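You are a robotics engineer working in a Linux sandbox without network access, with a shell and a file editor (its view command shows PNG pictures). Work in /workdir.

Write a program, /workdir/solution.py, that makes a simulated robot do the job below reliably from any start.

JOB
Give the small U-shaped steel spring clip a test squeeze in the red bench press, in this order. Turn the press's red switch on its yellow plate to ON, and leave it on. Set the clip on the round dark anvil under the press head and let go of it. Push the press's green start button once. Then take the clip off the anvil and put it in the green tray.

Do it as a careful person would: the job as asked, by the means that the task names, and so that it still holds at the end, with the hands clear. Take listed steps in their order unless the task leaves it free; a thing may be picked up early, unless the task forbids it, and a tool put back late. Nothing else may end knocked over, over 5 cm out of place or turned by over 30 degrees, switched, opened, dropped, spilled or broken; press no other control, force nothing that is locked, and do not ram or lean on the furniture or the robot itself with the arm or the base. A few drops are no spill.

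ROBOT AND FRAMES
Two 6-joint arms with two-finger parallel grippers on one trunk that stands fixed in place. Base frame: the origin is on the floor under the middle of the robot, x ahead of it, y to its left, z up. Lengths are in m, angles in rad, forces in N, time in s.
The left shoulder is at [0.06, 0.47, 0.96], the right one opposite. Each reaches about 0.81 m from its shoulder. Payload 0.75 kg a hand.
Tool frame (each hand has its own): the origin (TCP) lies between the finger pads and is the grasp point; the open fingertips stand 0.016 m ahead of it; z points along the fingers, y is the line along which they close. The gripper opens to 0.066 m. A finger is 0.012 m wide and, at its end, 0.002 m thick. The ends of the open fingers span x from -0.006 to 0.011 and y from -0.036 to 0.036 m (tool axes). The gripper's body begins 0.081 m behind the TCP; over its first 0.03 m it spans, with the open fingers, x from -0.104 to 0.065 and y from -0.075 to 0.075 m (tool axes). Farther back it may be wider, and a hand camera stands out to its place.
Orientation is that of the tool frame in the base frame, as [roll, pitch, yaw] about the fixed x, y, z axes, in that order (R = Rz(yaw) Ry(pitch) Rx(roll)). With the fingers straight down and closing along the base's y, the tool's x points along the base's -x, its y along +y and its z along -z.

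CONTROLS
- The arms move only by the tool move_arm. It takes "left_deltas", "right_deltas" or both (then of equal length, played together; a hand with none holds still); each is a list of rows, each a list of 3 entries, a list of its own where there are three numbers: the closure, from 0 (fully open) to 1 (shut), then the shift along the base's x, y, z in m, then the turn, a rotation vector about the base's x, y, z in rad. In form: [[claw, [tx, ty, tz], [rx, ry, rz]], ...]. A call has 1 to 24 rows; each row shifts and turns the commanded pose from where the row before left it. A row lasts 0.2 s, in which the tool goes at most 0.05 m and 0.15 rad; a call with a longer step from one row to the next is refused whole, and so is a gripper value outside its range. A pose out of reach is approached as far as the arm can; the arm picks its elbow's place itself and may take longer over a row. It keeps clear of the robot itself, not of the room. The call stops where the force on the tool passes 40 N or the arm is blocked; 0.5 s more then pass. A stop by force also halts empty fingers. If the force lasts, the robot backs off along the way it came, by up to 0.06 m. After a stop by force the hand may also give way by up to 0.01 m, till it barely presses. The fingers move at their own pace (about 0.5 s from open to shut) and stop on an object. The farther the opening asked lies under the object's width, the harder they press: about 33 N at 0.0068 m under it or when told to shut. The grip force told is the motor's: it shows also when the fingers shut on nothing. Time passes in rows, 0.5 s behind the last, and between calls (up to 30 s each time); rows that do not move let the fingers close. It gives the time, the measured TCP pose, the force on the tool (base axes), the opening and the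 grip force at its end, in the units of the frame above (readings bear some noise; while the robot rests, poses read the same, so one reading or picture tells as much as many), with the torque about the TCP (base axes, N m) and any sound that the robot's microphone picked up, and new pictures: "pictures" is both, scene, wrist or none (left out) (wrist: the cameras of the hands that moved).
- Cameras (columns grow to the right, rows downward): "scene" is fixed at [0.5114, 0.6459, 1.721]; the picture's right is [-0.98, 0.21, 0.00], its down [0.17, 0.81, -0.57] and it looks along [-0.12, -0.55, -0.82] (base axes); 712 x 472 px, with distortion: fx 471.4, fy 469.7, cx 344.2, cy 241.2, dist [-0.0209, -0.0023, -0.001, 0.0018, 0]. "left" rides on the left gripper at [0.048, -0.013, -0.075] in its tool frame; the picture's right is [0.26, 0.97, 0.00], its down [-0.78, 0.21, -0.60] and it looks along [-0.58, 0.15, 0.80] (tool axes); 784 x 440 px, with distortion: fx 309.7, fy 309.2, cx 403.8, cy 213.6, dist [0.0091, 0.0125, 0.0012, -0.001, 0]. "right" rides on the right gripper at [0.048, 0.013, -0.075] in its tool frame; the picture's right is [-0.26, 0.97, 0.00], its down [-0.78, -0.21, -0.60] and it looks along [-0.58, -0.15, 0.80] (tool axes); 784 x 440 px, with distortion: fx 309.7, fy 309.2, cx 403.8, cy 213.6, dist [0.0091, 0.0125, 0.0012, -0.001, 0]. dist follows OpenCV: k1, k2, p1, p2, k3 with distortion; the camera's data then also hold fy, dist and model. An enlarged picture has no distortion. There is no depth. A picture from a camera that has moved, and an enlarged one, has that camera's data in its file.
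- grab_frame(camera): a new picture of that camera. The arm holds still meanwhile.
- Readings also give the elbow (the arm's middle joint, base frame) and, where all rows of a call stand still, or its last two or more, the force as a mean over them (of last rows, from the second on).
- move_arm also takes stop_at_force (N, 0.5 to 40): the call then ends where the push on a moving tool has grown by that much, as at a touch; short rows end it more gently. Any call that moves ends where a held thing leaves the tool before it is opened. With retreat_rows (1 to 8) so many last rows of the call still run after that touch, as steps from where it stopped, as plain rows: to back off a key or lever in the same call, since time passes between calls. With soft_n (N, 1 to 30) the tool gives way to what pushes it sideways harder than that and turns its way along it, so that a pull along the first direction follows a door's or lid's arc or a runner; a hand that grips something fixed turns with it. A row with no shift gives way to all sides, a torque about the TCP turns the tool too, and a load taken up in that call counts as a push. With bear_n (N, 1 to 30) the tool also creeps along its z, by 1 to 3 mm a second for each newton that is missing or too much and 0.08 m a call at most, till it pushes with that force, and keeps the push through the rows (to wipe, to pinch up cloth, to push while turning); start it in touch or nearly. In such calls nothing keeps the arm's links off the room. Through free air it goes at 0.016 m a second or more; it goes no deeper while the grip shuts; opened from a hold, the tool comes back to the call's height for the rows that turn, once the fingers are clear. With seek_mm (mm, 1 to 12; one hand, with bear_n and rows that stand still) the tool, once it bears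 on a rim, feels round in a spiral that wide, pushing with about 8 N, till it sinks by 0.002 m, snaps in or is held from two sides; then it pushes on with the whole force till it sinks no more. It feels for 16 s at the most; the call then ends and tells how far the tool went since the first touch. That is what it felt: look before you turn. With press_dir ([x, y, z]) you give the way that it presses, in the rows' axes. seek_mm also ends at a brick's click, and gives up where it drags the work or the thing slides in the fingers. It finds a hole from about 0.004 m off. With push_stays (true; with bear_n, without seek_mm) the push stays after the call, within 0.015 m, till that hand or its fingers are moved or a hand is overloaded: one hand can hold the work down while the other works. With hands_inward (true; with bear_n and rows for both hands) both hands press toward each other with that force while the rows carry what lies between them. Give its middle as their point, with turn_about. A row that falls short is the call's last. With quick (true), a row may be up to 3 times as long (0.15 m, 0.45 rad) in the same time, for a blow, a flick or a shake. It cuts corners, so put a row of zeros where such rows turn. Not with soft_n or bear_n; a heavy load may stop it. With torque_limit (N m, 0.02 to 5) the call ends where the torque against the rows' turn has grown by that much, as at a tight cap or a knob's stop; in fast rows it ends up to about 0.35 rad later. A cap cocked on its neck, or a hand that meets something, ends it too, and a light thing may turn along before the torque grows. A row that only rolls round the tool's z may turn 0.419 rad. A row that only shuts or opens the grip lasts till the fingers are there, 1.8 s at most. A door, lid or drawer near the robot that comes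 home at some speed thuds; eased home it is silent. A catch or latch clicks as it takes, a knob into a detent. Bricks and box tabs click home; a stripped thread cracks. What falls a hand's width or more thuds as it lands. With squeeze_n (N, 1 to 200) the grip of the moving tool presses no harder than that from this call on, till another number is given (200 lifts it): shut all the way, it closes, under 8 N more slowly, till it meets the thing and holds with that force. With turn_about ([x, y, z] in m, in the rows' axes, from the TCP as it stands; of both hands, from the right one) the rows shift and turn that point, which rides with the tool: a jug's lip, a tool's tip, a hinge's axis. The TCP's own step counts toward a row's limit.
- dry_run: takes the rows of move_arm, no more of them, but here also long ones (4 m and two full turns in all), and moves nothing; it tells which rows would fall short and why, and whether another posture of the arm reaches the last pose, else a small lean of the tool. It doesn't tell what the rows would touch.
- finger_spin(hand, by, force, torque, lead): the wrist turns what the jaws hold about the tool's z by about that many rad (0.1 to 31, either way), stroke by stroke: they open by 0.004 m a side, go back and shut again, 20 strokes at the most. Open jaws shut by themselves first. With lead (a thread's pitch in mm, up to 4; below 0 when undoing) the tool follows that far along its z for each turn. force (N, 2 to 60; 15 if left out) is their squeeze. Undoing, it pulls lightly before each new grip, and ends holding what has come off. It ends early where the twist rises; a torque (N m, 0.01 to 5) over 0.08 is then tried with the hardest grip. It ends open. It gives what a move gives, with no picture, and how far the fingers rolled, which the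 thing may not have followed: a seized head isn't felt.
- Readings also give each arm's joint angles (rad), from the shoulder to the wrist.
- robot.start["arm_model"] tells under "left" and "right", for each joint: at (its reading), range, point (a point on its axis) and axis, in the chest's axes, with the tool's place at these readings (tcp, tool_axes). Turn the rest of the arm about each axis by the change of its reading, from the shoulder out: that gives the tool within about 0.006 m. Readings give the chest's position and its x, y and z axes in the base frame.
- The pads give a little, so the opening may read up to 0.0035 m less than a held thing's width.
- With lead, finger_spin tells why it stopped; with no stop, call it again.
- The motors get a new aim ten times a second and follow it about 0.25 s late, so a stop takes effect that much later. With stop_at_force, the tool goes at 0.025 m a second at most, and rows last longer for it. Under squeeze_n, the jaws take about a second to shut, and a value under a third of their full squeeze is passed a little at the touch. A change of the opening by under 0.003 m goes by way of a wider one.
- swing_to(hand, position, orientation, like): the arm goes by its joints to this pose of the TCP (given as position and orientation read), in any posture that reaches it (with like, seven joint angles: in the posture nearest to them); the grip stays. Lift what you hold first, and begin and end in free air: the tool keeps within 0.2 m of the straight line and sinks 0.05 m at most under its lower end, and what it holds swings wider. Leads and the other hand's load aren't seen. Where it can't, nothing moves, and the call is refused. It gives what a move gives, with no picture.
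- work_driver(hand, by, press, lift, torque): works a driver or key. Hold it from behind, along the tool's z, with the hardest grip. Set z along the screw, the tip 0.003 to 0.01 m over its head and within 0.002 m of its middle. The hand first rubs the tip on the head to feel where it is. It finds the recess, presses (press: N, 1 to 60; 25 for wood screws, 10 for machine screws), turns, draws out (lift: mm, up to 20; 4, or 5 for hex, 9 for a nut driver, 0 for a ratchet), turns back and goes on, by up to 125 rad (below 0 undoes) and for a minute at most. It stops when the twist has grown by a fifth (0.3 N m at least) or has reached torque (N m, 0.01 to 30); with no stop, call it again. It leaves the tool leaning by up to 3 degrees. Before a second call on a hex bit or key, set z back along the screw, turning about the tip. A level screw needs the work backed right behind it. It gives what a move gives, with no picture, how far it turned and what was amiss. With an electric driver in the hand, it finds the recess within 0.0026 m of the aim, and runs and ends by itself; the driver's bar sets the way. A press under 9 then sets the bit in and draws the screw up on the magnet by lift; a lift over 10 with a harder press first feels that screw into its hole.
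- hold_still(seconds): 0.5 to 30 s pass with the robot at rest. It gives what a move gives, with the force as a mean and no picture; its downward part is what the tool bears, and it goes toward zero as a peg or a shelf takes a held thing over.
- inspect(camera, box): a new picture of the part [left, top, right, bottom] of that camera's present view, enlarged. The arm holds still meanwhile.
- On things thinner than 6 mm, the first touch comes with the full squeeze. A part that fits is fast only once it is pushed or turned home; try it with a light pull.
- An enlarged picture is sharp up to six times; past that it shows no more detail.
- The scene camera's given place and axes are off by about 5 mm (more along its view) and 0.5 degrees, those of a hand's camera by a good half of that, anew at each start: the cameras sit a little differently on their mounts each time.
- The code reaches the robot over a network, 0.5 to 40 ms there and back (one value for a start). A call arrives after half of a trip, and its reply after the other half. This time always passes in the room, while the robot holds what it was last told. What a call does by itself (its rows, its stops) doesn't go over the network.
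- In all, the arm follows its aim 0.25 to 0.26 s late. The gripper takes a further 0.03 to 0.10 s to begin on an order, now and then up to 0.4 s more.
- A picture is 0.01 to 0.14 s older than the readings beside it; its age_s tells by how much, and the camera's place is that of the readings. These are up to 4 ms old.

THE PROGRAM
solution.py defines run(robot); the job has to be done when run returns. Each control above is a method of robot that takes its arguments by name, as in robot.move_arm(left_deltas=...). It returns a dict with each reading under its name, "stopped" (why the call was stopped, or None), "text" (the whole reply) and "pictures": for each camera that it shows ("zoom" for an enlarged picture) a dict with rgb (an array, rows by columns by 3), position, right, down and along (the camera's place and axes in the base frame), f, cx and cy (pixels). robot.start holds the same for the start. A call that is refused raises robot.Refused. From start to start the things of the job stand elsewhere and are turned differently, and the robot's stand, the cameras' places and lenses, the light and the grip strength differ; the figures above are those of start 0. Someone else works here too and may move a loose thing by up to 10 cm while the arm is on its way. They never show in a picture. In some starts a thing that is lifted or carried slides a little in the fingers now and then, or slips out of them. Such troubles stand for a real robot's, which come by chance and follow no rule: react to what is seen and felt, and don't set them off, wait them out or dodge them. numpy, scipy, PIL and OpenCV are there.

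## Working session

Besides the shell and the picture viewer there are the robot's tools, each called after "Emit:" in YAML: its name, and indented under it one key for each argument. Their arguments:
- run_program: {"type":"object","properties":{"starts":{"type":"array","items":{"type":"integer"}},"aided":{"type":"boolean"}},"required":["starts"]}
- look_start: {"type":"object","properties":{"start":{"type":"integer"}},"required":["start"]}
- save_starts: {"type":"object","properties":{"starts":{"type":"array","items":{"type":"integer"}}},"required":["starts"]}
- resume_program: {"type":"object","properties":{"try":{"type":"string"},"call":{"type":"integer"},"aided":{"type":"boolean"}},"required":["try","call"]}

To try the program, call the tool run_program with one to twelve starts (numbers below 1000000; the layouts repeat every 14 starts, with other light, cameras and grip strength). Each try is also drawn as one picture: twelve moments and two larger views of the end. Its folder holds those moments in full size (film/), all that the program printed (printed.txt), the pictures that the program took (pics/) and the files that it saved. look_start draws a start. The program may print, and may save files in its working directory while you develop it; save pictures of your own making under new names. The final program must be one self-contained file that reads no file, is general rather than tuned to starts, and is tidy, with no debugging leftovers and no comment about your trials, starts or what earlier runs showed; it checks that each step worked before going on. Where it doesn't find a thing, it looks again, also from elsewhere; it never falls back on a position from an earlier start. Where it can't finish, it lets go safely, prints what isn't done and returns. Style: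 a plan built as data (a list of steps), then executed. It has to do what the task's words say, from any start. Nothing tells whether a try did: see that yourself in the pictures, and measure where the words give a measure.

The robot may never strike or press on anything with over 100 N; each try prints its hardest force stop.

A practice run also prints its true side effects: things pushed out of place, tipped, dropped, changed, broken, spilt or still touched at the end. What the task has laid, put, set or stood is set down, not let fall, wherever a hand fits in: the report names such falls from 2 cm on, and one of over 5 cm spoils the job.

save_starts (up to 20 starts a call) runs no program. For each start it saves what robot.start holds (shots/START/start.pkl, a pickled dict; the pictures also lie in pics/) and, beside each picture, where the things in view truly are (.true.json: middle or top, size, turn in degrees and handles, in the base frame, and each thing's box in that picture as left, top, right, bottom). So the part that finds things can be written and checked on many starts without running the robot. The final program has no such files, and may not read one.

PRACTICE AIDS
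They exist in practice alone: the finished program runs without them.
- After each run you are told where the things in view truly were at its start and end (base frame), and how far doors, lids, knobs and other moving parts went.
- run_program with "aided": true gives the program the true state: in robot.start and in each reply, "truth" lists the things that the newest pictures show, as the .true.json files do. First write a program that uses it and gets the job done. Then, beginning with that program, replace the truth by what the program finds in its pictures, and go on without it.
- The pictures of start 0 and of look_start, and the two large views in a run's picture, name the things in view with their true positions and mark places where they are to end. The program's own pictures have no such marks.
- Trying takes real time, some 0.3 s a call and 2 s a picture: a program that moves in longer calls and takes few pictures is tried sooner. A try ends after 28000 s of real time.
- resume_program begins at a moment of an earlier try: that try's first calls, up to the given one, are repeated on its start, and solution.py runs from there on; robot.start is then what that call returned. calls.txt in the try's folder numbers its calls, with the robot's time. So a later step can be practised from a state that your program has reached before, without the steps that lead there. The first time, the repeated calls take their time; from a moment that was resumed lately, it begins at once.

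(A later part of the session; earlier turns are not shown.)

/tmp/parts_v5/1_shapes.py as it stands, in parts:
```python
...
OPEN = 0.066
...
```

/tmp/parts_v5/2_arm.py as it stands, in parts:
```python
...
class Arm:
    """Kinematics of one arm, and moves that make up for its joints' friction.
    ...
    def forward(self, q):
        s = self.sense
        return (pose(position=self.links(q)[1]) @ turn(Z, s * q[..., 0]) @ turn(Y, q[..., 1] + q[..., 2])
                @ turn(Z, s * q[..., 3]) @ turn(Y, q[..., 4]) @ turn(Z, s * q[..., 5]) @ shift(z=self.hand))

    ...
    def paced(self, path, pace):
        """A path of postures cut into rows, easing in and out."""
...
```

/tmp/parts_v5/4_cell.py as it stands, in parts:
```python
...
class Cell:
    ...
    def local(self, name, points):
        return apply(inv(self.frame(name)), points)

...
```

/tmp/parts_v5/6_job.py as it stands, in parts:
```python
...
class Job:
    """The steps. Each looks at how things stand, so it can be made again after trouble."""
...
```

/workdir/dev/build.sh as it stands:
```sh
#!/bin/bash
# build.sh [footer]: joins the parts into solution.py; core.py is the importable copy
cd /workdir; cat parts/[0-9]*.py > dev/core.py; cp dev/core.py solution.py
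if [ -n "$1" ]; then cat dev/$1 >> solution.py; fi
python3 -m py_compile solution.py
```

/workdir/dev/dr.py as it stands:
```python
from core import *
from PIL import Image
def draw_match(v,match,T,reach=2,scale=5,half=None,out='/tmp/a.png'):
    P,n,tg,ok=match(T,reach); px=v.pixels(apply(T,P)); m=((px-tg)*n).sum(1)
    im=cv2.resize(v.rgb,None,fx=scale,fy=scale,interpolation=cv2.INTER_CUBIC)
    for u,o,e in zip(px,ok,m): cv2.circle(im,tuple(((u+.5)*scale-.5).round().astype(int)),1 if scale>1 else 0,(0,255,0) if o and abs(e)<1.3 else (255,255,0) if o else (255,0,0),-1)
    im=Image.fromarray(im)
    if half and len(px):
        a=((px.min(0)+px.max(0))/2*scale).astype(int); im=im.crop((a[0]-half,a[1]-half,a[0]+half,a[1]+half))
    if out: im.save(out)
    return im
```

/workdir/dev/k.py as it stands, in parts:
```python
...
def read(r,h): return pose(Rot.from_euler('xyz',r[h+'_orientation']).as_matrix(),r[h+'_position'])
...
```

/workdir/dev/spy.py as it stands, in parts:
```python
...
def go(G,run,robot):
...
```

Emit:
run_program:
  starts: [40,41,42,43,44,45]
  aided: true

```text
start 40: the program ran to its end; ended at 214 s after 128 calls; force stops 0; side effects: none; picture: runs/021_start40/film.png
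truly, at the start (base frame, m): rivet press power switch middle [0.397, -0.155, 0.9], turned to 0.0 degrees (shut 0.0, open 90.0); u-shaped spacer middle [0.508, -0.041, 0.881], turned -50.0 degrees; rivet anvil top [0.51, -0.22, 0.96], turned -90.0 degrees; rivet press start button middle [0.403, -0.225, 0.893], slid to -0.0 (shut 0.0, open 0.004); kit tray top [0.544, 0.201, 0.864], turned 51.0 degrees; rivet snap middle [0.51, -0.22, 1.101], slid to 0.0 (shut 0.0, open 0.054); kit tray middle [0.544, 0.201, 0.895], turned 51.0 degrees; paint rag middle [0.423, 0.822, 0.878]
truly, at the end (base frame, m): rivet press power switch middle [0.397, -0.155, 0.9], turned to 90.0 degrees (shut 0.0, open 90.0); u-shaped spacer middle [0.548, 0.199, 0.885], turned -39.0 degrees; rivet anvil top [0.51, -0.22, 0.96], turned -90.0 degrees; rivet press start button middle [0.403, -0.225, 0.893], slid to -0.0 (shut 0.0, open 0.004); kit tray top [0.544, 0.201, 0.864], turned 51.0 degrees; rivet snap middle [0.51, -0.22, 1.101], slid to 0.0 (shut 0.0, open 0.054)
truly, parts that move: rivet press power switch turns from 0 (shut) to 90 (open) degrees: 0 at the start, 0 to 90 on the way, 90 at the end; rivet press start button slides from 0 (shut) to 4 (open) mm: -0 at the start, -0 to 4 on the way, -0 at the end; rivet snap slides from 0 (shut) to 54 (open) mm: 0 at the start, 0 to 52.3 on the way, 0 at the end; hinge leaves drawer slides from 0 (shut) to 368 (open) mm: 0 at the start, 0 to 0 on the way, 0 at the end; u bolts drawer slides from 0 (shut) to 368 (open) mm: 0 at the start, 0 to 0 on the way, 0 at the end
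Done.

start 41: the program ran to its end; ended at 229 s after 131 calls; force stops 0; side effects: none; picture: runs/021_start41/film.png
truly, at the start (base frame, m): rivet press power switch middle [0.397, -0.055, 0.9], turned to 0.0 degrees (shut 0.0, open 90.0); u-shaped spacer middle [0.362, 0.175, 0.881], turned -116.0 degrees; rivet anvil top [0.51, -0.12, 0.96], turned -90.0 degrees; rivet press start button middle [0.403, -0.125, 0.893], slid to -0.0 (shut 0.0, open 0.004); kit tray top [0.64, 0.369, 0.864], turned 97.0 degrees; rivet snap middle [0.51, -0.12, 1.101], slid to 0.0 (shut 0.0, open 0.054)
truly, at the end (base frame, m): rivet press power switch middle [0.397, -0.055, 0.9], turned to 90.0 degrees (shut 0.0, open 90.0); u-shaped spacer middle [0.643, 0.367, 0.885], turned -8.0 degrees; rivet anvil top [0.51, -0.12, 0.96], turned -90.0 degrees; rivet press start button middle [0.403, -0.125, 0.893], slid to -0.0 (shut 0.0, open 0.004); kit tray top [0.64, 0.369, 0.864], turned 97.0 degrees
truly, parts that move: rivet press power switch turns from 0 (shut) to 90 (open) degrees: 0 at the start, 0 to 90 on the way, 90 at the end; rivet press start button slides from 0 (shut) to 4 (open) mm: -0 at the start, -0 to 4 on the way, -0 at the end; rivet snap slides from 0 (shut) to 54 (open) mm: 0 at the start, 0 to 52.3 on the way, 0 at the end; hinge leaves drawer slides from 0 (shut) to 368 (open) mm: 0 at the start, 0 to 0 on the way, 0 at the end; u bolts drawer slides from 0 (shut) to 368 (open) mm: 0 at the start, 0 to 0 on the way, 0 at the end
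Done.

start 42: the program ran to its end; ended at 224 s after 130 calls; force stops 0; side effects: none; picture: runs/021_start42/film.png
truly, at the start (base frame, m): rivet press power switch middle [0.397, -0.105, 0.9], turned to 0.0 degrees (shut 0.0, open 90.0); u-shaped spacer middle [0.445, 0.052, 0.881], turned 97.0 degrees; rivet anvil top [0.51, -0.17, 0.96], turned -90.0 degrees; rivet press start button middle [0.403, -0.175, 0.893], slid to -0.0 (shut 0.0, open 0.004); kit tray top [0.636, 0.287, 0.864], turned 101.0 degrees; rivet snap middle [0.51, -0.17, 1.101], slid to 0.0 (shut 0.0, open 0.054)
truly, at the end (base frame, m): rivet press power switch middle [0.397, -0.105, 0.9], turned to 90.0 degrees (shut 0.0, open 90.0); u-shaped spacer middle [0.638, 0.287, 0.885], turned 162.0 degrees; rivet anvil top [0.51, -0.17, 0.96], turned -90.0 degrees; rivet press start button middle [0.403, -0.175, 0.893], slid to -0.0 (shut 0.0, open 0.004); kit tray top [0.636, 0.287, 0.864], turned 101.0 degrees; rivet snap middle [0.51, -0.17, 1.101], slid to 0.0 (shut 0.0, open 0.054)
truly, parts that move: rivet press power switch turns from 0 (shut) to 90 (open) degrees: 0 at the start, 0 to 90 on the way, 90 at the end; rivet press start button slides from 0 (shut) to 4 (open) mm: -0 at the start, -0 to 4 on the way, -0 at the end; rivet snap slides from 0 (shut) to 54 (open) mm: 0 at the start, 0 to 52.3 on the way, 0 at the end; hinge leaves drawer slides from 0 (shut) to 368 (open) mm: 0 at the start, 0 to 0 on the way, 0 at the end; u bolts drawer slides from 0 (shut) to 368 (open) mm: 0 at the start, 0 to 0 on the way, 0 at the end
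Done.

start 43: the program ran to its end; ended at 164 s after 94 calls; force stops 0; side effects: none; picture: runs/021_start43/film.png
truly, at the start (base frame, m): rivet press power switch middle [0.297, 0.045, 0.9], turned to 0.0 degrees (shut 0.0, open 90.0); u-shaped spacer middle [0.321, 0.19, 0.881], turned 40.0 degrees; rivet anvil top [0.41, -0.02, 0.96], turned -90.0 degrees; rivet press start button middle [0.303, -0.025, 0.893], slid to -0.0 (shut 0.0, open 0.004); kit tray top [0.565, 0.517, 0.864], turned -57.0 degrees; kit tray middle [0.565, 0.517, 0.895], turned -57.0 degrees; rivet snap middle [0.41, -0.02, 1.101], slid to 0.0 (shut 0.0, open 0.054)
truly, at the end (base frame, m): rivet press power switch middle [0.297, 0.045, 0.9], turned to 90.0 degrees (shut 0.0, open 90.0); u-shaped spacer middle [0.608, 0.451, 0.885], turned 123.0 degrees; rivet anvil top [0.41, -0.02, 0.96], turned -90.0 degrees; rivet press start button middle [0.303, -0.025, 0.893], slid to -0.0 (shut 0.0, open 0.004); kit tray top [0.565, 0.517, 0.864], turned -57.0 degrees; kit tray middle [0.565, 0.517, 0.895], turned -57.0 degrees
truly, parts that move: rivet press power switch turns from 0 (shut) to 90 (open) degrees: 0 at the start, 0 to 90 on the way, 90 at the end; rivet press start button slides from 0 (shut) to 4 (open) mm: -0 at the start, -0 to 4 on the way, -0 at the end; rivet snap slides from 0 (shut) to 54 (open) mm: 0 at the start, 0 to 52.3 on the way, 0 at the end; hinge leaves drawer slides from 0 (shut) to 368 (open) mm: 0 at the start, 0 to 0 on the way, 0 at the end
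Done.

start 44: the program ran to its end; ended at 179 s after 108 calls; force stops 0; side effects: none; picture: runs/021_start44/film.png
truly, at the start (base frame, m): rivet press power switch middle [0.397, -0.055, 0.9], turned to 0.0 degrees (shut 0.0, open 90.0); u-shaped spacer middle [0.366, 0.217, 0.881], turned 48.0 degrees; rivet anvil top [0.51, -0.12, 0.96], turned -90.0 degrees; rivet press start button middle [0.403, -0.125, 0.893], slid to -0.0 (shut 0.0, open 0.004); kit tray top [0.608, 0.451, 0.864], turned 104.0 degrees; rivet snap middle [0.51, -0.12, 1.101], slid to 0.0 (shut 0.0, open 0.054)
truly, at the end (base frame, m): rivet press power switch middle [0.397, -0.055, 0.9], turned to 90.0 degrees (shut 0.0, open 90.0); u-shaped spacer middle [0.598, 0.453, 0.885], turned 1.0 degrees; rivet anvil top [0.51, -0.12, 0.96], turned -90.0 degrees; rivet press start button middle [0.403, -0.125, 0.893], slid to -0.0 (shut 0.0, open 0.004); kit tray top [0.608, 0.451, 0.864], turned 104.0 degrees; rivet snap middle [0.51, -0.12, 1.101], slid to 0.0 (shut 0.0, open 0.054)
truly, parts that move: rivet press power switch turns from 0 (shut) to 90 (open) degrees: 0 at the start, 0 to 90 on the way, 90 at the end; rivet press start button slides from 0 (shut) to 4 (open) mm: -0 at the start, -0 to 4 on the way, -0 at the end; rivet snap slides from 0 (shut) to 54 (open) mm: 0 at the start, 0 to 52.3 on the way, 0 at the end; hinge leaves drawer slides from 0 (shut) to 368 (open) mm: 0 at the start, 0 to 0 on the way, 0 at the end; u bolts drawer slides from 0 (shut) to 368 (open) mm: 0 at the start, 0 to 0 on the way, 0 at the end
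Done.

start 45: the program ran to its end; ended at 234 s after 121 calls; force stops 0; side effects: none; picture: runs/021_start45/film.png
truly, at the start (base frame, m): rivet press power switch middle [0.397, -0.005, 0.9], turned to 0.0 degrees (shut 0.0, open 90.0); u-shaped spacer middle [0.521, 0.214, 0.881], turned -163.0 degrees; rivet anvil top [0.51, -0.07, 0.96], turned -90.0 degrees; rivet press start button middle [0.403, -0.075, 0.893], slid to -0.0 (shut 0.0, open 0.004); kit tray top [0.725, 0.442, 0.864], turned -122.0 degrees; rivet snap middle [0.51, -0.07, 1.101], slid to 0.0 (shut 0.0, open 0.054)
truly, at the end (base frame, m): rivet press power switch middle [0.397, -0.005, 0.9], turned to 90.0 degrees (shut 0.0, open 90.0); u-shaped spacer middle [0.726, 0.445, 0.885], turned 149.0 degrees; rivet anvil top [0.51, -0.07, 0.96], turned -90.0 degrees; rivet press start button middle [0.403, -0.075, 0.893], slid to -0.0 (shut 0.0, open 0.004); kit tray top [0.725, 0.442, 0.864], turned -122.0 degrees
truly, parts that move: rivet press power switch turns from 0 (shut) to 90 (open) degrees: 0 at the start, 0 to 90 on the way, 90 at the end; rivet press start button slides from 0 (shut) to 4 (open) mm: -0 at the start, -0 to 4 on the way, -0 at the end; rivet snap slides from 0 (shut) to 54 (open) mm: 0 at the start, 0 to 52.3 on the way, 0 at the end; hinge leaves drawer slides from 0 (shut) to 368 (open) mm: 0 at the start, 0 to 0 on the way, 0 at the end; u bolts drawer slides from 0 (shut) to 368 (open) mm: 0 at the start, 0 to 0 on the way, 0 at the end
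Done.
```

```bash
cd /workdir; cat > dev/foot4.py <<'EOF'


# ==== development footer: opens the hand on purpose, to practise finding a fallen clip
import sys as _sys
_sys.path.insert(0, "/workdir/dev")
import spy as _spy, fcntl as _fcntl
def _scenario():
    with open('/workdir/dev/queue.txt','r+') as f:
        _fcntl.flock(f,_fcntl.LOCK_EX); lines=f.read().splitlines(); f.seek(0); f.truncate(); f.write('\n'.join(lines[1:]))
    return lines[0] if lines else 'False'
_run = run
def run(robot):
    cond=_scenario(); print('SCENARIO',cond); S=dict(job=None,done=False)
    init=Job.__init__
    def init2(job,r): init(job,r); S['job']=job
    Job.__init__=init2
    follow=Arm.follow
    def follow2(arm,path,pace,touching=False):
        job=S['job']; path=np.atleast_2d(path)
        if arm.held is not None and not S['done'] and np.isfinite(path).all():
            c=job.cell; dense=arm.paced(np.vstack([arm.joints,path]),0.003)
            for i,q in enumerate(dense):
                p=(arm.forward(q)@arm.held)[None,:3,3]; x,y,z=c.local('press',p)[0]; tx,ty,tz=c.local('tray',p)[0]
                if eval(cond,dict(x=x,y=y,z=z,r=np.hypot(x,y),tx=tx,ty=ty,tz=tz,abs=abs,max=max,started=job.started)):
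                    S['done']=True; follow(arm,dense[:i+1],pace,touching); print('DROP at press',np.round([x,y,z],3),'tray',np.round([tx,ty,tz],3))
                    z3=[0,0,0]; arm.robot.move_arm(**{arm.side+'_deltas':[[1-(arm.width+0.012)/OPEN,z3,z3]]*3})
                    return follow(arm,dense[i:],pace,touching)
        return follow(arm,path,pace,touching)
    Arm.follow=follow2
    _spy.go(globals(), _run, robot)
EOF
cat > dev/queue.txt <<'EOF'
not started and r<0.042
not started and r<0.062
started and r>0.035
started and r>0.105
started and abs(tx)<0.158 and abs(ty)<0.108
not started and abs(y)<0.125 and x>-0.115
EOF
bash dev/build.sh foot4.py
```

```text
(no output)
```

Emit:
run_program:
  starts: [46,47,48,49,50,51]
  aided: true

```text
start 46: the program ran to its end; ended at 298 s after 165 calls; force stops 0; side effects: none; picture: runs/022_start46/film.png
truly, at the start (base frame, m): rivet press power switch middle [0.297, -0.155, 0.9], turned to 0.0 degrees (shut 0.0, open 90.0); u-shaped spacer middle [0.384, 0.006, 0.881], turned 113.0 degrees; rivet anvil top [0.41, -0.22, 0.96], turned -90.0 degrees; kit tray top [0.576, 0.252, 0.864], turned -167.0 degrees; rivet snap middle [0.41, -0.22, 1.101], slid to 0.0 (shut 0.0, open 0.054); kit tray middle [0.576, 0.252, 0.895], turned -167.0 degrees
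truly, at the end (base frame, m): rivet press power switch middle [0.297, -0.155, 0.9], turned to 90.0 degrees (shut 0.0, open 90.0); u-shaped spacer middle [0.572, 0.247, 0.885], turned 163.0 degrees; rivet anvil top [0.41, -0.22, 0.96], turned -90.0 degrees; rivet press start button middle [0.303, -0.225, 0.893], slid to -0.0 (shut 0.0, open 0.004); kit tray top [0.576, 0.252, 0.864], turned -167.0 degrees; rivet snap middle [0.41, -0.22, 1.101], slid to 0.0 (shut 0.0, open 0.054)
truly, parts that move: rivet press power switch turns from 0 (shut) to 90 (open) degrees: 0 at the start, 0 to 90 on the way, 90 at the end; rivet snap slides from 0 (shut) to 54 (open) mm: 0 at the start, 0 to 52.3 on the way, 0 at the end; rivet press start button slides from 0 (shut) to 4 (open) mm: -0 at the start, -0 to 4 on the way, -0 at the end; hinge leaves drawer slides from 0 (shut) to 368 (open) mm: 0 at the start, 0 to 0 on the way, 0 at the end
SCENARIO not started and r<0.062
DROP at press [-0.1  0.   0.1] tray [-0.3 -0.4  0.2]
Trouble, trying to set the clip on the anvil: the clip has slipped.
Done.

start 47: the program ran to its end; ended at 254 s after 145 calls; force stops 0; side effects: none; picture: runs/022_start47/film.png
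truly, at the start (base frame, m): rivet press power switch middle [0.497, -0.155, 0.9], turned to 0.0 degrees (shut 0.0, open 90.0); u-shaped spacer middle [0.531, 0.148, 0.881], turned -107.0 degrees; rivet anvil top [0.61, -0.22, 0.96], turned -90.0 degrees; rivet press start button middle [0.503, -0.225, 0.893], slid to -0.0 (shut 0.0, open 0.004); kit tray top [0.77, 0.347, 0.864], turned -114.0 degrees; rivet snap middle [0.61, -0.22, 1.101], slid to 0.0 (shut 0.0, open 0.054)
truly, at the end (base frame, m): rivet press power switch middle [0.497, -0.155, 0.9], turned to 89.4 degrees (shut 0.0, open 90.0); u-shaped spacer middle [0.609, -0.22, 0.981], turned 165.0 degrees; rivet anvil top [0.61, -0.22, 0.96], turned -90.0 degrees; rivet press start button middle [0.503, -0.225, 0.893], slid to -0.0 (shut 0.0, open 0.004); kit tray top [0.77, 0.347, 0.864], turned -114.0 degrees
truly, parts that move: rivet press power switch turns from 0 (shut) to 90 (open) degrees: 0 at the start, 0 to 90 on the way, 89.4 at the end; rivet press start button slides from 0 (shut) to 4 (open) mm: -0 at the start, -0 to 4 on the way, -0 at the end; rivet snap slides from 0 (shut) to 54 (open) mm: 0 at the start, 0 to 52.3 on the way, 0 at the end; hinge leaves drawer slides from 0 (shut) to 368 (open) mm: 0 at the start, 0 to 0 on the way, 0 at the end; u bolts drawer slides from 0 (shut) to 368 (open) mm: 0 at the start, 0 to 0 on the way, 0 at the end
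SCENARIO not started and abs(y)<0.125 and x>-0.115
DROP at press [-0.1  0.1  0.1] tray [-0.5  0.1  0.2]
Trouble, trying to set the clip on the anvil: the clip has slipped.
Trouble, trying to put the clip in the tray: there is no way to move the clip on from where it is.
Trouble, trying to put the clip in the tray: there is no way to move the clip on from where it is.
Trouble, trying to put the clip in the tray: there is no way to move the clip on from where it is.
Trouble, trying to put the clip in the tray: there is no way to move the clip on from where it is.
Trouble, trying to put the clip in the tray: there is no way to move the clip on from where it is.
Trouble, trying to put the clip in the tray: there is no way to move the clip on from where it is.
Trouble, trying to put the clip in the tray: there is no way to move the clip on from where it is.
Trouble, trying to put the clip in the tray: there is no way to move the clip on from where it is.
Not done: put the clip in the tray; clear the hands

start 48: the program ran to its end; ended at 338 s after 186 calls; force stops 0; side effects: none; picture: runs/022_start48/film.png
truly, at the start (base frame, m): rivet press power switch middle [0.397, -0.005, 0.9], turned to 0.0 degrees (shut 0.0, open 90.0); u-shaped spacer middle [0.358, 0.127, 0.881], turned 81.0 degrees; rivet anvil top [0.51, -0.07, 0.96], turned -90.0 degrees; rivet press start button middle [0.403, -0.075, 0.893], slid to -0.0 (shut 0.0, open 0.004); kit tray top [0.719, 0.298, 0.864], turned -138.0 degrees; rivet snap middle [0.51, -0.07, 1.101], slid to 0.0 (shut 0.0, open 0.054)
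truly, at the end (base frame, m): rivet press power switch middle [0.397, -0.005, 0.9], turned to 90.0 degrees (shut 0.0, open 90.0); u-shaped spacer middle [0.687, 0.275, 0.885], turned 133.0 degrees; rivet press start button middle [0.403, -0.075, 0.893], slid to -0.0 (shut 0.0, open 0.004); kit tray top [0.719, 0.298, 0.864], turned -138.0 degrees
truly, parts that move: rivet press power switch turns from 0 (shut) to 90 (open) degrees: 0 at the start, 0 to 90 on the way, 90 at the end; rivet press start button slides from 0 (shut) to 4 (open) mm: -0 at the start, -0 to 4 on the way, -0 at the end; rivet snap slides from 0 (shut) to 54 (open) mm: 0 at the start, 0 to 52.3 on the way, 0 at the end; hinge leaves drawer slides from 0 (shut) to 368 (open) mm: 0 at the start, 0 to 0 on the way, 0 at the end; u bolts drawer slides from 0 (shut) to 368 (open) mm: 0 at the start, 0 to 0 on the way, 0 at the end
SCENARIO not started and r<0.042
DROP at press [-0.  0.  0.] tray [-0.4 -0.1  0.1]
Trouble, trying to set the clip on the anvil: the clip has slipped.
Trouble, trying to set the clip on the anvil: the clip is not where it should be.
Done.

start 49: the program ran to its end; ended at 235 s after 141 calls; force stops 0; side effects: none; picture: runs/022_start49/film.png
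truly, at the start (base frame, m): rivet press power switch middle [0.397, -0.155, 0.9], turned to 0.0 degrees (shut 0.0, open 90.0); u-shaped spacer middle [0.561, -0.056, 0.881], turned 70.0 degrees; rivet anvil top [0.51, -0.22, 0.96], turned -90.0 degrees; rivet press start button middle [0.403, -0.225, 0.893], slid to -0.0 (shut 0.0, open 0.004); kit tray top [0.631, 0.297, 0.864], turned 175.0 degrees; rivet snap middle [0.51, -0.22, 1.101], slid to 0.0 (shut 0.0, open 0.054); kit tray middle [0.631, 0.297, 0.895], turned 175.0 degrees; paint rag middle [0.423, 0.822, 0.878]
truly, at the end (base frame, m): rivet press power switch middle [0.397, -0.155, 0.9], turned to 90.0 degrees (shut 0.0, open 90.0); u-shaped spacer middle [0.547, 0.157, 0.881], turned -59.0 degrees; rivet anvil top [0.51, -0.22, 0.96], turned -90.0 degrees; rivet press start button middle [0.403, -0.225, 0.893], slid to -0.0 (shut 0.0, open 0.004); kit tray top [0.631, 0.297, 0.864], turned 175.0 degrees; rivet snap middle [0.51, -0.22, 1.101], slid to 0.0 (shut 0.0, open 0.054)
truly, parts that move: rivet press power switch turns from 0 (shut) to 90 (open) degrees: 0 at the start, 0 to 90 on the way, 90 at the end; rivet press start button slides from 0 (shut) to 4 (open) mm: -0 at the start, -0 to 4 on the way, -0 at the end; rivet snap slides from 0 (shut) to 54 (open) mm: 0 at the start, 0 to 52.3 on the way, 0 at the end; hinge leaves drawer slides from 0 (shut) to 368 (open) mm: 0 at the start, 0 to 0 on the way, 0 at the end
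SCENARIO started and abs(tx)<0.158 and abs(ty)<0.108
DROP at press [0.  0.4 0. ] tray [-0.1 -0.1  0.1]
Trouble, trying to put the clip in the tray: the clip has slipped.
Done.

start 50: the program ran to its end; ended at 247 s after 156 calls; force stops 2, the hardest at 40 N; side effects: none; picture: runs/022_start50/film.png
truly, at the start (base frame, m): rivet press power switch middle [0.447, -0.005, 0.9], turned to 0.0 degrees (shut 0.0, open 90.0); u-shaped spacer middle [0.46, 0.218, 0.881], turned -1.0 degrees; rivet anvil top [0.56, -0.07, 0.96], turned -90.0 degrees; rivet press start button middle [0.453, -0.075, 0.893], slid to -0.0 (shut 0.0, open 0.004); kit tray top [0.604, 0.487, 0.864], turned -116.0 degrees; rivet snap middle [0.56, -0.07, 1.101], slid to 0.0 (shut 0.0, open 0.054)
truly, at the end (base frame, m): rivet press power switch middle [0.447, -0.005, 0.9], turned to 90.0 degrees (shut 0.0, open 90.0); u-shaped spacer middle [0.635, 0.558, 0.885], turned -116.0 degrees; rivet anvil top [0.56, -0.07, 0.96], turned -90.0 degrees; rivet press start button middle [0.453, -0.075, 0.893], slid to -0.0 (shut 0.0, open 0.004); kit tray top [0.604, 0.487, 0.864], turned -117.0 degrees
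truly, parts that move: rivet press power switch turns from 0 (shut) to 90 (open) degrees: 0 at the start, 0 to 90 on the way, 90 at the end; rivet press start button slides from 0 (shut) to 4 (open) mm: -0 at the start, -0 to 4 on the way, -0 at the end; rivet snap slides from 0 (shut) to 54 (open) mm: 0 at the start, 0 to 52.3 on the way, 0 at the end; hinge leaves drawer slides from 0 (shut) to 368 (open) mm: 0 at the start, 0 to 0 on the way, 0 at the end; u bolts drawer slides from 0 (shut) to 368 (open) mm: 0 at the start, 0 to 0 on the way, 0 at the end
SCENARIO started and r>0.105
DROP at press [-0.1  0.   0.1] tray [-0.6 -0.1  0.2]
Trouble, trying to put the clip in the tray: the clip has slipped.
Trouble, trying to put the clip in the tray: the right arm was stopped in row 5 (right hand): the force on the tool passed its limit at 40 N (the readings are from after the stop); the commanded pose is now the measured one.
Trouble, trying to put the clip in the tray: the right arm was stopped in row 5 (right hand): the force on the tool passed its limit at 40 N (the readings are from after the stop); the commanded pose is now the measured one.
Done.

start 51: the program ran to its end; ended at 267 s after 153 calls; force stops 0; side effects: none; picture: runs/022_start51/film.png
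truly, at the start (base frame, m): rivet press power switch middle [0.397, -0.055, 0.9], turned to 0.0 degrees (shut 0.0, open 90.0); u-shaped spacer middle [0.458, 0.084, 0.881], turned 132.0 degrees; rivet anvil top [0.51, -0.12, 0.96], turned -90.0 degrees; rivet press start button middle [0.403, -0.125, 0.893], slid to -0.0 (shut 0.0, open 0.004); kit tray top [0.737, 0.316, 0.864], turned 146.0 degrees; rivet snap middle [0.51, -0.12, 1.101], slid to 0.0 (shut 0.0, open 0.054)
truly, at the end (base frame, m): rivet press power switch middle [0.397, -0.055, 0.9], turned to 90.0 degrees (shut 0.0, open 90.0); u-shaped spacer middle [0.736, 0.318, 0.885], turned -34.0 degrees; rivet anvil top [0.51, -0.12, 0.96], turned -90.0 degrees; rivet press start button middle [0.403, -0.125, 0.893], slid to -0.0 (shut 0.0, open 0.004); kit tray top [0.737, 0.316, 0.864], turned 146.0 degrees
truly, parts that move: rivet press power switch turns from 0 (shut) to 90 (open) degrees: 0 at the start, 0 to 90 on the way, 90 at the end; rivet press start button slides from 0 (shut) to 4 (open) mm: -0 at the start, -0 to 4 on the way, -0 at the end; rivet snap slides from 0 (shut) to 54 (open) mm: 0 at the start, 0 to 52.3 on the way, 0 at the end; hinge leaves drawer slides from 0 (shut) to 368 (open) mm: 0 at the start, 0 to 0 on the way, 0 at the end; u bolts drawer slides from 0 (shut) to 368 (open) mm: 0 at the start, 0 to 0 on the way, 0 at the end
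SCENARIO started and r>0.035
DROP at press [-0.  0.  0.] tray [ 0.  -0.5  0.1]
Trouble, trying to put the clip in the tray: the clip has slipped.
Done.
```

```bash
cd /workdir; for s in 49 50; do echo "### $s"; awk '/put the clip in the tray/{f=1} f' runs/022_start$s/log.txt | grep -E "PLAN|==|held|clip #|PRINT|stopped|tray|travel" | cut -c1-190; done
```

```text
### 49
 347 c95  157.7 ===== put the clip in the tray
 349 c96  157.7 tray [630.2 295.   -5.4] ['0.98/123'] t1.9
 350 c96  157.7 PLAN right w44 (0.51,-0.22,0.99) h-1 d25 q[ 43  11 113 -90  39 113] -> (0.39,-0.02,0.89) h-15 d25 q[ 73  46  73 -69  77 116] tot 5.3 t0.9
 350 c96  157.7 == pick
 350 c96  157.7 travel right (0.44,-0.22,1.03) h-1 d25 q[ 51   0 119 -82  46 107]
 358 c99  161.7 clip #27 right True q 0.67 0.75 191 rest 0 err [-0.4 -0.2  0. ] yaw -1.1 (true [ 1.  0. 21.] 1.0 tilt 0) t1.1
 366 c101 164.7 clip #28 right True q 0.77 0.81 189 rest 0 err [-0.5 -0.2  0. ] yaw -0.8 (true [ 1.  0. 21.] 1.0 tilt 0) t1.1
 381 c104 172.3 == put
 381 c104 172.3 travel right (0.33,-0.00,0.93) h-15 d25 q[ 80  43  71 -65  84 114]
 396 c108 178.7 held #29 True q 0.73 0.95 132 slid [ 1.3  0.  -1.3] [ 0. -3.  0.] t0.3
 405 c111 182.1 held #30 True q 0.73 0.95 132 slid [-0. -0.  0.] [-0.  -0.8  0. ] t0.4
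 420 c116 189.4 clip #31 right True q 0.69 0.79 178 rest 0 err [-0.6  0.3  0. ] yaw 0.0 (true [-118.  200.  -79.] -14.0 tilt 0) t1.1
 423 c117 189.4 tray [630.3 295.3  -5.4] ['0.98/123'] t3.0
 423 c117 189.4 PLAN left w44 (0.39,-0.02,0.90) h-15 d65 q[ 62  40  63 -21  60  55] -> (0.63,0.30,0.90) h-5 d65 q[19 36 70 -7 50 17] tot 0.3 t0.4
 423 c117 189.4 == pick
 423 c117 189.4 travel right (0.24,-0.47,1.17) h0 d90 q[  0 -29  96   0 113   0]
 433 c119 197.0 travel left (0.36,-0.01,0.97) h-15 d65 q[ 64  33  63 -20  68  54]
 447 c122 202.8 clip #33 left True q 0.76 0.81 187 rest 0 err [-0.7  0.7  0. ] yaw 0.2 (true [-118.  200.  -79.] -14.0 tilt 0) t1.1
 456 c125 207.2 clip #34 left True q 0.84 0.84 192 rest 0 err [-0.3  0.9  0. ] yaw 0.3 (true [-118.  200.  -79.] -14.0 tilt 0) t1.1
 471 c129 215.7 == put
 471 c129 215.7 travel left (0.60,0.30,0.97) h-5 d65 q[20 27 72 -7 57 17]
 481 c130 220.1 PRINT DROP at press [0.  0.4 0. ] tray [-0.1 -0.1  0.1]
 488 c132 224.6 PRINT Trouble, trying to put the clip in the tray: the clip has slipped.
 488 c132 224.6 == recover
 492 c134 227.7 ===== put the clip in the tray
 494 c135 227.7 tray [630.4 295.4  -5.4] ['0.98/104'] t1.4
 494 c135 227.7 == locate_clip
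 498 c137 227.7 clip #37 None False q 0.27 0.54 194 rest 0  t1.2
 504 c139 227.7 clip #39 None True q 0.39 0.62 180 rest 2 err [-53.6 210.4  -8. ] yaw 144.5 (true [ 37. 377. -79.] -59.0 tilt 0) t1.3
 507 c140 227.7 clip #40 None True q 0.41 0.63 178 rest 2 err [-53.5 210.3  -8. ] yaw 144.7 (true [ 37. 377. -79.] -59.0 tilt 0) t0.7
 507 c140 227.7 ===== clear the hands
 507 c140 227.7 travel left (0.24,0.47,1.17) h0 d90 q[  0 -29  96   0 113   0]
 513 c141 235.0 PRINT Done.
### 50
 296 c82  127.2 ===== put the clip in the tray
 298 c83  127.2 tray [605.6 482.6  63.5] ['0.98/127'] t1.9
 298 c83  127.2 PLAN right w44 (0.56,-0.08,0.99) h-1 d25 q[ 52  35  73 -72  49  93] -> (0.44,0.12,0.89) h30 d25 q[ 66  52  61 -80  33  95] tot 5.3 t0.7
 298 c83  127.2 == pick
 298 c83  127.2 travel right (0.49,-0.08,1.03) h-1 d25 q[ 58  26  82 -71  55  94]
 306 c86  131.0 clip #27 right True q 0.65 0.74 194 rest 0 err [ 2.9 -0.3  0. ] yaw -1.3 (true [ 1.  0. 21.] 1.0 tilt 0) t1.1
 315 c88  134.4 clip #28 right True q 0.97 0.92 187 rest 0 err [ 2.5 -0.3  0. ] yaw -1.0 (true [ 1.  0. 21.] 1.0 tilt 0) t1.1
 328 c91  141.9 == put
 328 c91  141.9 travel right (0.38,0.09,0.93) h30 d25 q[ 70  39  79 -85  36 103]
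 331 c92  143.5 PRINT DROP at press [-0.1  0.   0.1] tray [-0.6 -0.1  0.2]
 335 c94  145.6 PRINT Trouble, trying to put the clip in the tray: the clip has slipped.
 335 c94  145.6 == recover
 339 c96  147.9 ===== put the clip in the tray
 340 c97  147.9 tray [605.7 482.7  63.4] ['0.98/127'] t1.7
 340 c97  147.9 == locate_clip
 345 c99  147.9 clip #31 None False q 0.02 0.41 176 rest 0  t1.6
 353 c101 147.9 clip #33 None False q 0.01 0.41 106 rest 0  t1.9
 356 c102 147.9 == look_by_hand
 357 c102 147.9 travel right (0.31,-0.16,1.02) h15 d70 q[ 58  -2 102 -15  65  47]
 367 c105 154.7 clip #36 right True q 0.62 0.76 171 rest 2 err [0.6 0.2 0. ] yaw 64.3 (true [-199.   29.  -91.] 161.0 tilt 90) t2.9
 373 c106 154.7 clip #37 right True q 0.96 0.98 167 rest 2 err [1.5 1.5 0. ] yaw 64.1 (true [-199.   29.  -91.] 161.0 tilt 90) t1.0
 375 c106 154.7 PLAN right w44 (0.36,-0.05,0.88) h44 d55 q[ 58  21 104 -21  21  31] -> (0.44,0.12,0.88) h45 d55 q[ 60  62  29 -10  55  18] tot 18.7 t2.0
 375 c106 154.7 == pick
 375 c106 154.7 travel right (0.33,-0.07,0.94) h44 d55 q[ 59   9 109 -18  29  28]
 388 c109 163.9 clip #38 right True q 0.61 0.79 159 rest 2 err [-1.1 -0.7  0. ] yaw 64.2 (true [-199.   29.  -91.] 161.0 tilt 90) t1.2
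 395 c111 167.1 clip #39 right True q 0.67 0.83 155 rest 2 err [-1.2 -0.7  0. ] yaw 64.0 (true [-199.   29.  -91.] 161.0 tilt 90) t1.1
 408 c114 174.7 == put
 408 c114 174.7 travel right (0.41,0.09,0.94) h45 d55 q[ 61  46  48 -11  53  20]
 422 c117 180.0 held #40 True q 0.50 0.91 99 slid [-0.2 -0.5  0.3] [ 0.  -1.1  0. ] t0.4
 429 c119 182.7 held #41 True q 0.50 0.91 98 slid [ 0.  -0.1  0.1] [0.  0.3 0. ] t0.4
 444 c124 189.4      move_arm r 13 claw 0.00 w 66.0 F [-15.2 -26.6  -0.9] {'stopped': 'stopped in row 5 (right hand): the force on the tool passed its limit at 40 N (the readings are from af
 444 c124 189.4 PRINT Trouble, trying to put the clip in the tray: the right arm was stopped in row 5 (right hand): the force on the tool passed its limit at 40 N (the readings are from afte
 444 c124 189.4 == recover
 447 c125 191.0      move_arm r 12 claw 0.00 w 66.0 F [-5.  -6.3  1.9] {'stopped': 'stopped in row 5 (right hand): the force on the tool passed its limit at 40 N (the readings are from after
 447 c125 191.0 PRINT Trouble, trying to put the clip in the tray: the right arm was stopped in row 5 (right hand): the force on the tool passed its limit at 40 N (the readings are from afte
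 447 c125 191.0 == recover
 451 c126 193.9 ===== put the clip in the tray
 453 c127 193.9 tray [606.  482.8  63.5] ['0.98/127'] t2.4
 453 c127 193.9 == locate_clip
 458 c129 193.9 clip #44 None True q 0.62 0.72 193 rest 2 err [-3.7  1.9  0. ] yaw -41.0 (true [-120.  202.  -91.] -93.0 tilt 90) t2.0
 464 c130 193.9 clip #45 None True q 0.85 0.84 193 rest 2 err [-3.6  1.7  0. ] yaw -41.0 (true [-120.  202.  -91.] -93.0 tilt 90) t0.9
 465 c130 193.9 PLAN left w44 (0.45,0.14,0.88) h-135 d55 q[28 43 66 34 83 66] -> (0.64,0.55,0.89) h63 d35 q[  8  41  76 -63  60 104] tot 3.1 t0.7
 465 c130 193.9 == pick
 465 c130 193.9 travel right (0.24,-0.47,1.17) h0 d90 q[  0 -29  96   0 113   0]
 475 c132 203.8 travel left (0.48,0.17,0.94) h-135 d55 q[24 42 55 33 95 69]
 485 c135 208.7 clip #46 left True q 0.86 0.86 188 rest 2 err [-3.5  3.5  0. ] yaw -41.7 (true [-120.  202.  -91.] -93.0 tilt 90) t1.0
 492 c137 211.7 clip #47 left True q 0.83 0.84 186 rest 2 err [-4.4  3.4  0. ] yaw -41.7 (true [-120.  202.  -91.] -93.0 tilt 90) t1.0
 508 c141 219.6 == put
 508 c141 219.6 travel left (0.61,0.50,0.94) h63 d34 q[ 14  35  79 -61  67 104]
 534 c145 230.7 tray [605.8 483.2  63.5] ['0.97/102'] t1.5
 536 c146 230.7 held #49 True q 0.73 0.93 138 slid [ 1.5  0.1 -1.5] [ 0.  -1.7 -0. ] t0.3
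 544 c148 233.5 held #50 True q 0.73 0.90 145 slid [-0.1  0.1  0.5] [ 0.  -0.2 -0. ] t0.4
 561 c153 240.4 clip #51 left True q 0.81 0.83 190 rest 0 err [-3.4  3.   0. ] yaw 0.3 (true [ 75. 628. -75.] -116.0 tilt 0) t1.2
 564 c154 240.4 tray [605.8 483.2  63.5] ['0.97/101'] t3.0
 564 c154 240.4 ===== clear the hands
 564 c154 240.4 travel left (0.24,0.47,1.17) h0 d90 q[  0 -29  96   0 113   0]
 572 c156 246.7 PRINT Done.
```

```bash
cd /workdir; for s in 47 48; do echo "### $s"; awk '/set the clip on the anvil/{f=1} f' runs/022_start$s/log.txt | grep -E "PLAN|==|held|clip #|PRINT|stopped" | cut -c1-190 | head -42; done
```

```text
### 47
 120 c39   55.2 ===== set the clip on the anvil
 123 c40   55.2 PLAN left w44 (0.54,0.15,0.89) h-108 d45 q[20 50 55 46 78 81] -> (0.49,0.03,0.89) h15 d45 q[ 58  50  55 -47  68 -91] tot 5.7 t0.4
 123 c40   55.2 == pick
 166 c48   76.6 clip #12 left True q 0.66 0.80 166 rest 0 err [-2.7  1.2  0. ] yaw 1.3 (true [-79. 368. -79.] -107.0 tilt 0) t1.1
 175 c50   79.8 clip #13 left True q 0.74 0.88 155 rest 0 err [-3.1  0.6  0. ] yaw 1.0 (true [-79. 368. -79.] -107.0 tilt 0) t1.4
 189 c54   88.3 == put
 237 c63  112.6 held #14 True q 0.50 0.90 100 slid [-2.   0.2  2.1] [-0.  -1.6 -0. ] t0.4
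 245 c65  115.1 held #15 True q 0.51 0.93 96 slid [ 0.5  0.1 -1. ] [-0.   0.7 -0. ] t0.3
 261 c70  122.5 clip #16 left True q 0.69 0.81 167 rest 0 err [0.2 0.7 0. ] yaw 0.6 (true [-119.  260.  -79.] 15.0 tilt 0) t1.0
 265 c71  122.5 PLAN right w44 (0.49,0.03,0.89) h15 d25 q[ 61  47  72 -84  41 105] -> (0.61,-0.23,0.99) h-1 d25 q[ 34  23  94 -85  31 101] tot 2.0 t0.3
 265 c71  122.5 == pick
 290 c76  136.8 clip #18 right True q 0.71 0.80 177 rest 0 err [-0.4  0.9  0. ] yaw -0.2 (true [-119.  260.  -79.] 15.0 tilt 0) t1.3
 299 c78  140.2 clip #19 right True q 0.79 0.82 188 rest 0 err [-0.2  1.3  0. ] yaw 0.0 (true [-119.  260.  -79.] 15.0 tilt 0) t1.2
 311 c81  147.7 == put
 319 c83  151.7 PRINT DROP at press [-0.1  0.1  0.1] tray [-0.5  0.1  0.2]
 324 c85  155.2 PRINT Trouble, trying to set the clip on the anvil: the clip has slipped.
 324 c85  155.2 == recover
 327 c87  157.4 ===== set the clip on the anvil
 329 c88  157.4 == locate_clip
 334 c90  157.4 clip #22 None False q 0.01 0.41 125 rest 0  t1.5
 337 c91  157.4 == look_by_hand
 348 c94  162.5 clip #25 right False q 0.05 0.47 66 rest 0  t2.5
 356 c96  162.5 clip #27 None True q 0.92 0.93 174 rest 2 err [ 0.4 -0.6  0. ] yaw -102.7 (true [-143.  172.  -91.] 86.0 tilt 90) t1.8
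 361 c97  162.5 clip #28 None True q 0.85 0.89 171 rest 2 err [ 0.5 -0.7  0. ] yaw -102.7 (true [-143.  172.  -91.] 86.0 tilt 90) t0.9
 361 c97  162.5 PLAN right w44 (0.47,-0.05,0.88) h-17 d65 q[ 53  46  56 -25  71  77] -> (0.60,-0.22,0.98) h-16 d25 q[ 39  29  86 -78  49 -78] tot 3.0 t0.3
 361 c97  162.5 == pick
 371 c100 171.7 clip #29 right True q 0.78 0.80 193 rest 2 err [-1.9  1.9  0. ] yaw -102.4 (true [-143.  172.  -91.] 86.0 tilt 90) t1.0
 377 c102 174.7 clip #30 right True q 0.84 0.83 197 rest 2 err [-1.7  2.1  0. ] yaw -102.5 (true [-143.  172.  -91.] 86.0 tilt 90) t1.1
 389 c105 182.3 == put
 426 c110 197.5 held #31 True q 0.76 0.93 143 slid [-1.2 -0.2  0.4] [ 0.  -0.4  0. ] t0.4
 433 c112 200.0 held #32 True q 0.70 0.89 142 slid [-0.  -0.  -0.1] [0.  0.3 0. ] t0.4
 447 c117 207.2 clip #33 right True q 0.83 0.83 193 rest 0 err [ 0.1 -0.2  0. ] yaw -0.1 (true [-1.  0. 21.] 165.0 tilt 0) t0.7
 449 c118 207.2 ===== push the start button
 486 c133 229.2 ===== wait for the ram to rise
 497 c135 236.1 ===== put the clip in the tray
 500 c136 236.1 PRINT Trouble, trying to put the clip in the tray: there is no way to move the clip on from where it is.
 500 c136 236.1 == recover
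 500 c136 236.1 ===== put the clip in the tray
 505 c137 236.1 PRINT Trouble, trying to put the clip in the tray: there is no way to move the clip on from where it is.
 505 c137 236.1 == recover
 505 c137 236.1 ===== put the clip in the tray
 509 c138 236.1 PRINT Trouble, trying to put the clip in the tray: there is no way to move the clip on from where it is.
### 48
 124 c34   47.1 ===== set the clip on the anvil
 128 c35   47.1 PLAN left w44 (0.36,0.13,0.89) h-99 d25 q[  26   23  118   86   60 -136] -> (0.51,-0.07,0.99) h-90 d25 q[ 38  53  40  61  55 -75] tot 2.9 t0.7
 128 c35   47.1 == pick
 152 c40   58.6 clip #20 left True q 0.67 0.76 187 rest 0 err [0.5 3.5 0. ] yaw 0.1 (true [-152.  197.  -79.] 81.0 tilt 0) t1.3
 161 c42   61.9 clip #21 left True q 0.95 0.91 186 rest 0 err [0.4 3.3 0. ] yaw 0.2 (true [-152.  197.  -79.] 81.0 tilt 0) t1.3
 177 c45   69.8 == put
 197 c48   75.5 held #22 True q 0.82 0.91 160 slid [ 8.8 -0.1  5.2] [-0.  -3.5 -0. ] t1.0
 202 c49   77.5 PRINT DROP at press [-0.  0.  0.] tray [-0.4 -0.1  0.1]
 207 c51   80.6 PRINT Trouble, trying to set the clip on the anvil: the clip has slipped.
 207 c51   80.6 == recover
 217 c54   85.6 ===== set the clip on the anvil
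 219 c55   85.6 == locate_clip
 221 c56   85.6 == look_by_hand
 247 c62   95.8 clip #27 right True q 0.63 0.88 130 rest 1 err [-1.3  0.4  0. ] yaw 80.4 (true [  0.  78. -11.] 19.0 tilt 90) t4.8
 256 c63   95.8 clip #28 right True q 0.74 0.95 133 rest 1 err [-1.4 -0.2  0. ] yaw 80.1 (true [  0.  78. -11.] 19.0 tilt 90) t1.3
 257 c63   95.8 PLAN left w44 (0.51,0.01,0.96) h-81 d55 q[ 39  45  46  25  64 -49] -> (0.50,-0.07,0.98) h-15 d35 q[  60   51   39  -46   54 -119] tot 4.0 t0.3
 257 c63   95.8 == pick
 282 c68  112.4 clip #29 left False q -0.10 0.34 177 rest 1  t1.4
 282 c68  112.4 PRINT Trouble, trying to set the clip on the anvil: the clip is not where it should be.
 282 c68  112.4 == recover
 282 c68  112.4 ===== set the clip on the anvil
 285 c69  112.4 == locate_clip
 291 c71  112.4 clip #32 None False q 0.02 0.41 153 rest 1  t2.0
 294 c72  112.4 == look_by_hand
 314 c76  124.1 clip #35 right False q 0.22 0.55 146 rest 1  t4.0
 323 c78  124.1 clip #37 None True q 0.43 0.85 95 rest 1 err [-1.4  3.   0. ] yaw 36.6 (true [ 52.  69. -11.] 62.0 tilt 90) t2.1
 327 c79  124.1 clip #38 None True q 0.52 0.94 97 rest 1 err [-1.4  2.4  0. ] yaw 36.4 (true [ 52.  69. -11.] 62.0 tilt 90) t0.9
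 328 c79  124.1 PLAN left w44 (0.56,0.01,0.96) h-82 d25 q[ 31  48  57  70  49 -88] -> (0.40,0.13,0.89) h-150 d65 q[36 36 73 23 83 60] tot 7.5 t0.5
 328 c79  124.1 == pick
 347 c83  141.5 clip #39 left True q 0.42 0.72 130 rest 1 err [-0.5  0.5  0. ] yaw 35.5 (true [ 52.  69. -11.] 62.0 tilt 90) t0.9
 353 c85  144.5 clip #40 left True q 0.57 0.87 121 rest 1 err [-0.6  0.1  0. ] yaw 35.6 (true [ 52.  69. -11.] 62.0 tilt 90) t0.9
 370 c88  152.6 == put
 408 c94  166.5 held #41 True q 0.77 0.93 147 slid [15.5 -0.1  7.4] [-0.  47.1 -0. ] t0.4
 430 c97  176.0 held #42 True q 0.87 0.96 156 slid [-0.8  0.3 -0. ] [ 0.  3. -0.] t0.4
 446 c102 183.1 clip #43 left True q 0.80 0.83 185 rest 0 err [2.9 2.6 0. ] yaw -0.5 (true [-122.  199.  -79.] -150.0 tilt 0) t1.1
 449 c103 183.1 PLAN right w44 (0.39,0.13,0.89) h29 d25 q[ 72  49  67 -82  38 101] -> (0.51,-0.07,0.99) h-0 d25 q[ 56  30  82 -75  52  99] tot 1.5 t0.3
 449 c103 183.1 == pick
 472 c107 195.2 clip #45 right True q 0.71 0.77 190 rest 0 err [0.5 0.3 0. ] yaw -0.5 (true [-122.  199.  -79.] -150.0 tilt 0) t1.1
 479 c109 198.2 clip #46 right True q 0.84 0.86 184 rest 0 err [0.2 0.9 0. ] yaw -0.1 (true [-122.  199.  -79.] -150.0 tilt 0) t1.1
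 494 c113 206.4 == put
 506 c116 211.2 held #47 True q 0.72 0.95 132 slid [-1.  -0.1 -1. ] [ 0.  -1.5  0. ] t0.4
 513 c118 213.8 held #48 True q 0.69 0.91 137 slid [-0.1 -0.1  0.4] [-0.  -0.2  0. ] t0.4
```

```bash
cd /workdir; cat dev/replay.py | head -40; cat dev/pv.py; cat dev/t22.py; python3 dev/pv.py 3 0.7 022_start49:37,39,40 2>&1 | tail -3
```

```text
import sys,pickle,time,os; sys.path.insert(0,'/workdir/dev')
from dr import *
import core
np.set_printoptions(precision=1,suppress=True,linewidth=190)
class R:
    def __init__(s,start): s.start=start
def load(run):
    log=pickle.load(open(f'/workdir/runs/{run}/log.pkl','rb')); log['cell']=Cell(R(log['start'])); return log
def restore(log,rec):
    c=log['cell']; st=rec['state']; c.belief.mean,c.belief.cov=st['mean'].copy(),st['cov'].copy(); c.known=set(st['known']); c.rest,c.support=st['rest'],st['support']
    for a,v in zip(c.arms,st['arms']): vars(a).update(v)
    v=View(rec['pic']); v.hidden=np.unpackbits(rec['hidden'])[:v.hidden.size].reshape(v.hidden.shape).copy(); arm=None
    if rec['side']:
        arm=[a for a in c.arms if a.side==rec['side']][0]; reading=arm.reading; v.tool=arm.lens_error@arm.lens
        v.eye=lambda b: arm.forward(reading+b[arm.side])@inv(v.tool)
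    else: v.eye=lambda b: v.told@twist(b['scene'])
    return c,v,arm
def mont(ims,cols,scale=1):
    w=int(max(i.size[0] for i in ims)*scale);h=int(max(i.size[1] for i in ims)*scale)
    M=Image.new('RGB',(w*cols,h*((len(ims)+cols-1)//cols)))
    for k,i in enumerate(ims): M.paste(i.resize((int(i.size[0]*scale),int(i.size[1]*scale)),Image.LANCZOS),((k%cols)*w,(k//cols)*h))
    M.save('/tmp/v.png')
if __name__=='__main__':
    ims=[]
    for spec in sys.argv[1:]:
        run,nos=spec.split(':'); log=load(run)
        for no in nos.split(','):
            for rec in [r for r in log['recs'] if r['no']==int(no) and r['kind'] in('clip','held')]:
                c,v,arm=restore(log,rec)
                if rec['kind']=='clip': ok=c.spot_clip(v,*rec["args"][:2],.2); T=c.placer(v,'clip')(c.belief)
                else: ok=c.sight_held(arm,v); T=v.tool@arm.held
                print(no,rec['kind'],ok,'grain %.1f'%v.grain,c.belief['clip']*[1e3,1e3,57.3])
                v.rgb=np.where(v.hidden[...,None]>0,v.rgb*.6+(0,0,60),v.rgb).astype(np.uint8)
                ims.append(Image.fromarray(v.rgb)); ims.append(draw_match(v,clip_borders(v),T,2,3,280,None))
    mont(ims,2 if len(ims)<6 else 4,1 if len(ims)<6 else .62)
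import sys,glob
from PIL import Image
ims=[]
for spec in sys.argv[3:]:
    run,nos=spec.split(':'); fs=sorted(f for f in glob.glob(f'/workdir/runs/{run}/pics/*') if not f.endswith('json') and '/000_' not in f)
    ims+=[Image.open(fs[int(n)-1]).convert('RGB') for n in nos.split(',')]
cols,scale=int(sys.argv[1]),float(sys.argv[2])
w=int(max(i.size[0] for i in ims)*scale);h=int(max(i.size[1] for i in ims)*scale)
M=Image.new('RGB',(w*cols,h*((len(ims)+cols-1)//cols)))
for k,i in enumerate(ims): M.paste(i.resize((int(i.size[0]*scale),int(i.size[1]*scale)),Image.LANCZOS),((k%cols)*w,(k//cols)*h))
M.save('/tmp/v.png')
from t5 import *
import cProfile,pstats
sys.path.insert(0,'/tmp'); import core_old
pr=cProfile.Profile(); print(len(HAND_SKIN),len(FINGER_SKIN))
for i in (map(int,sys.argv[1:]) if len(sys.argv)>1 else range(14)):
    c=truecell(i); print('start',i,c.belief['press'][:2]*100,len(free_spots(c)))
    anv=placements(np.zeros((1,3)),[UPRIGHT]); tr=placements(np.stack(grid([-0.08,-.04,0,.04,0.08],[-0.035,0,0.035],[TRAY_FLOOR]),-1),[UPRIGHT])
    for tg,su in ((c.frame('press')@anv,np.abs(anv[:,1,0])),(c.frame('tray')@tr,5*norm(tr[:,:2,3],axis=1))):
        for k in range(5):
            t=time.process_time(); th=time.thread_time(); pr.enable()
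            try: arm,g,P=next_transfer(c,tg,su)
            except Trouble as e: print('  ',e); setclip(c,tg[0]); break
            pr.disable(); print('  ',desc(c,arm,g,P),'t %.1f %.1f'%(time.process_time()-t,time.thread_time()-th)); setclip(c,P)
            if (np.abs(tg-P).max((1,2))<1e-6).any(): break
pstats.Stats(pr).sort_stats('tottime').print_stats(8)
```

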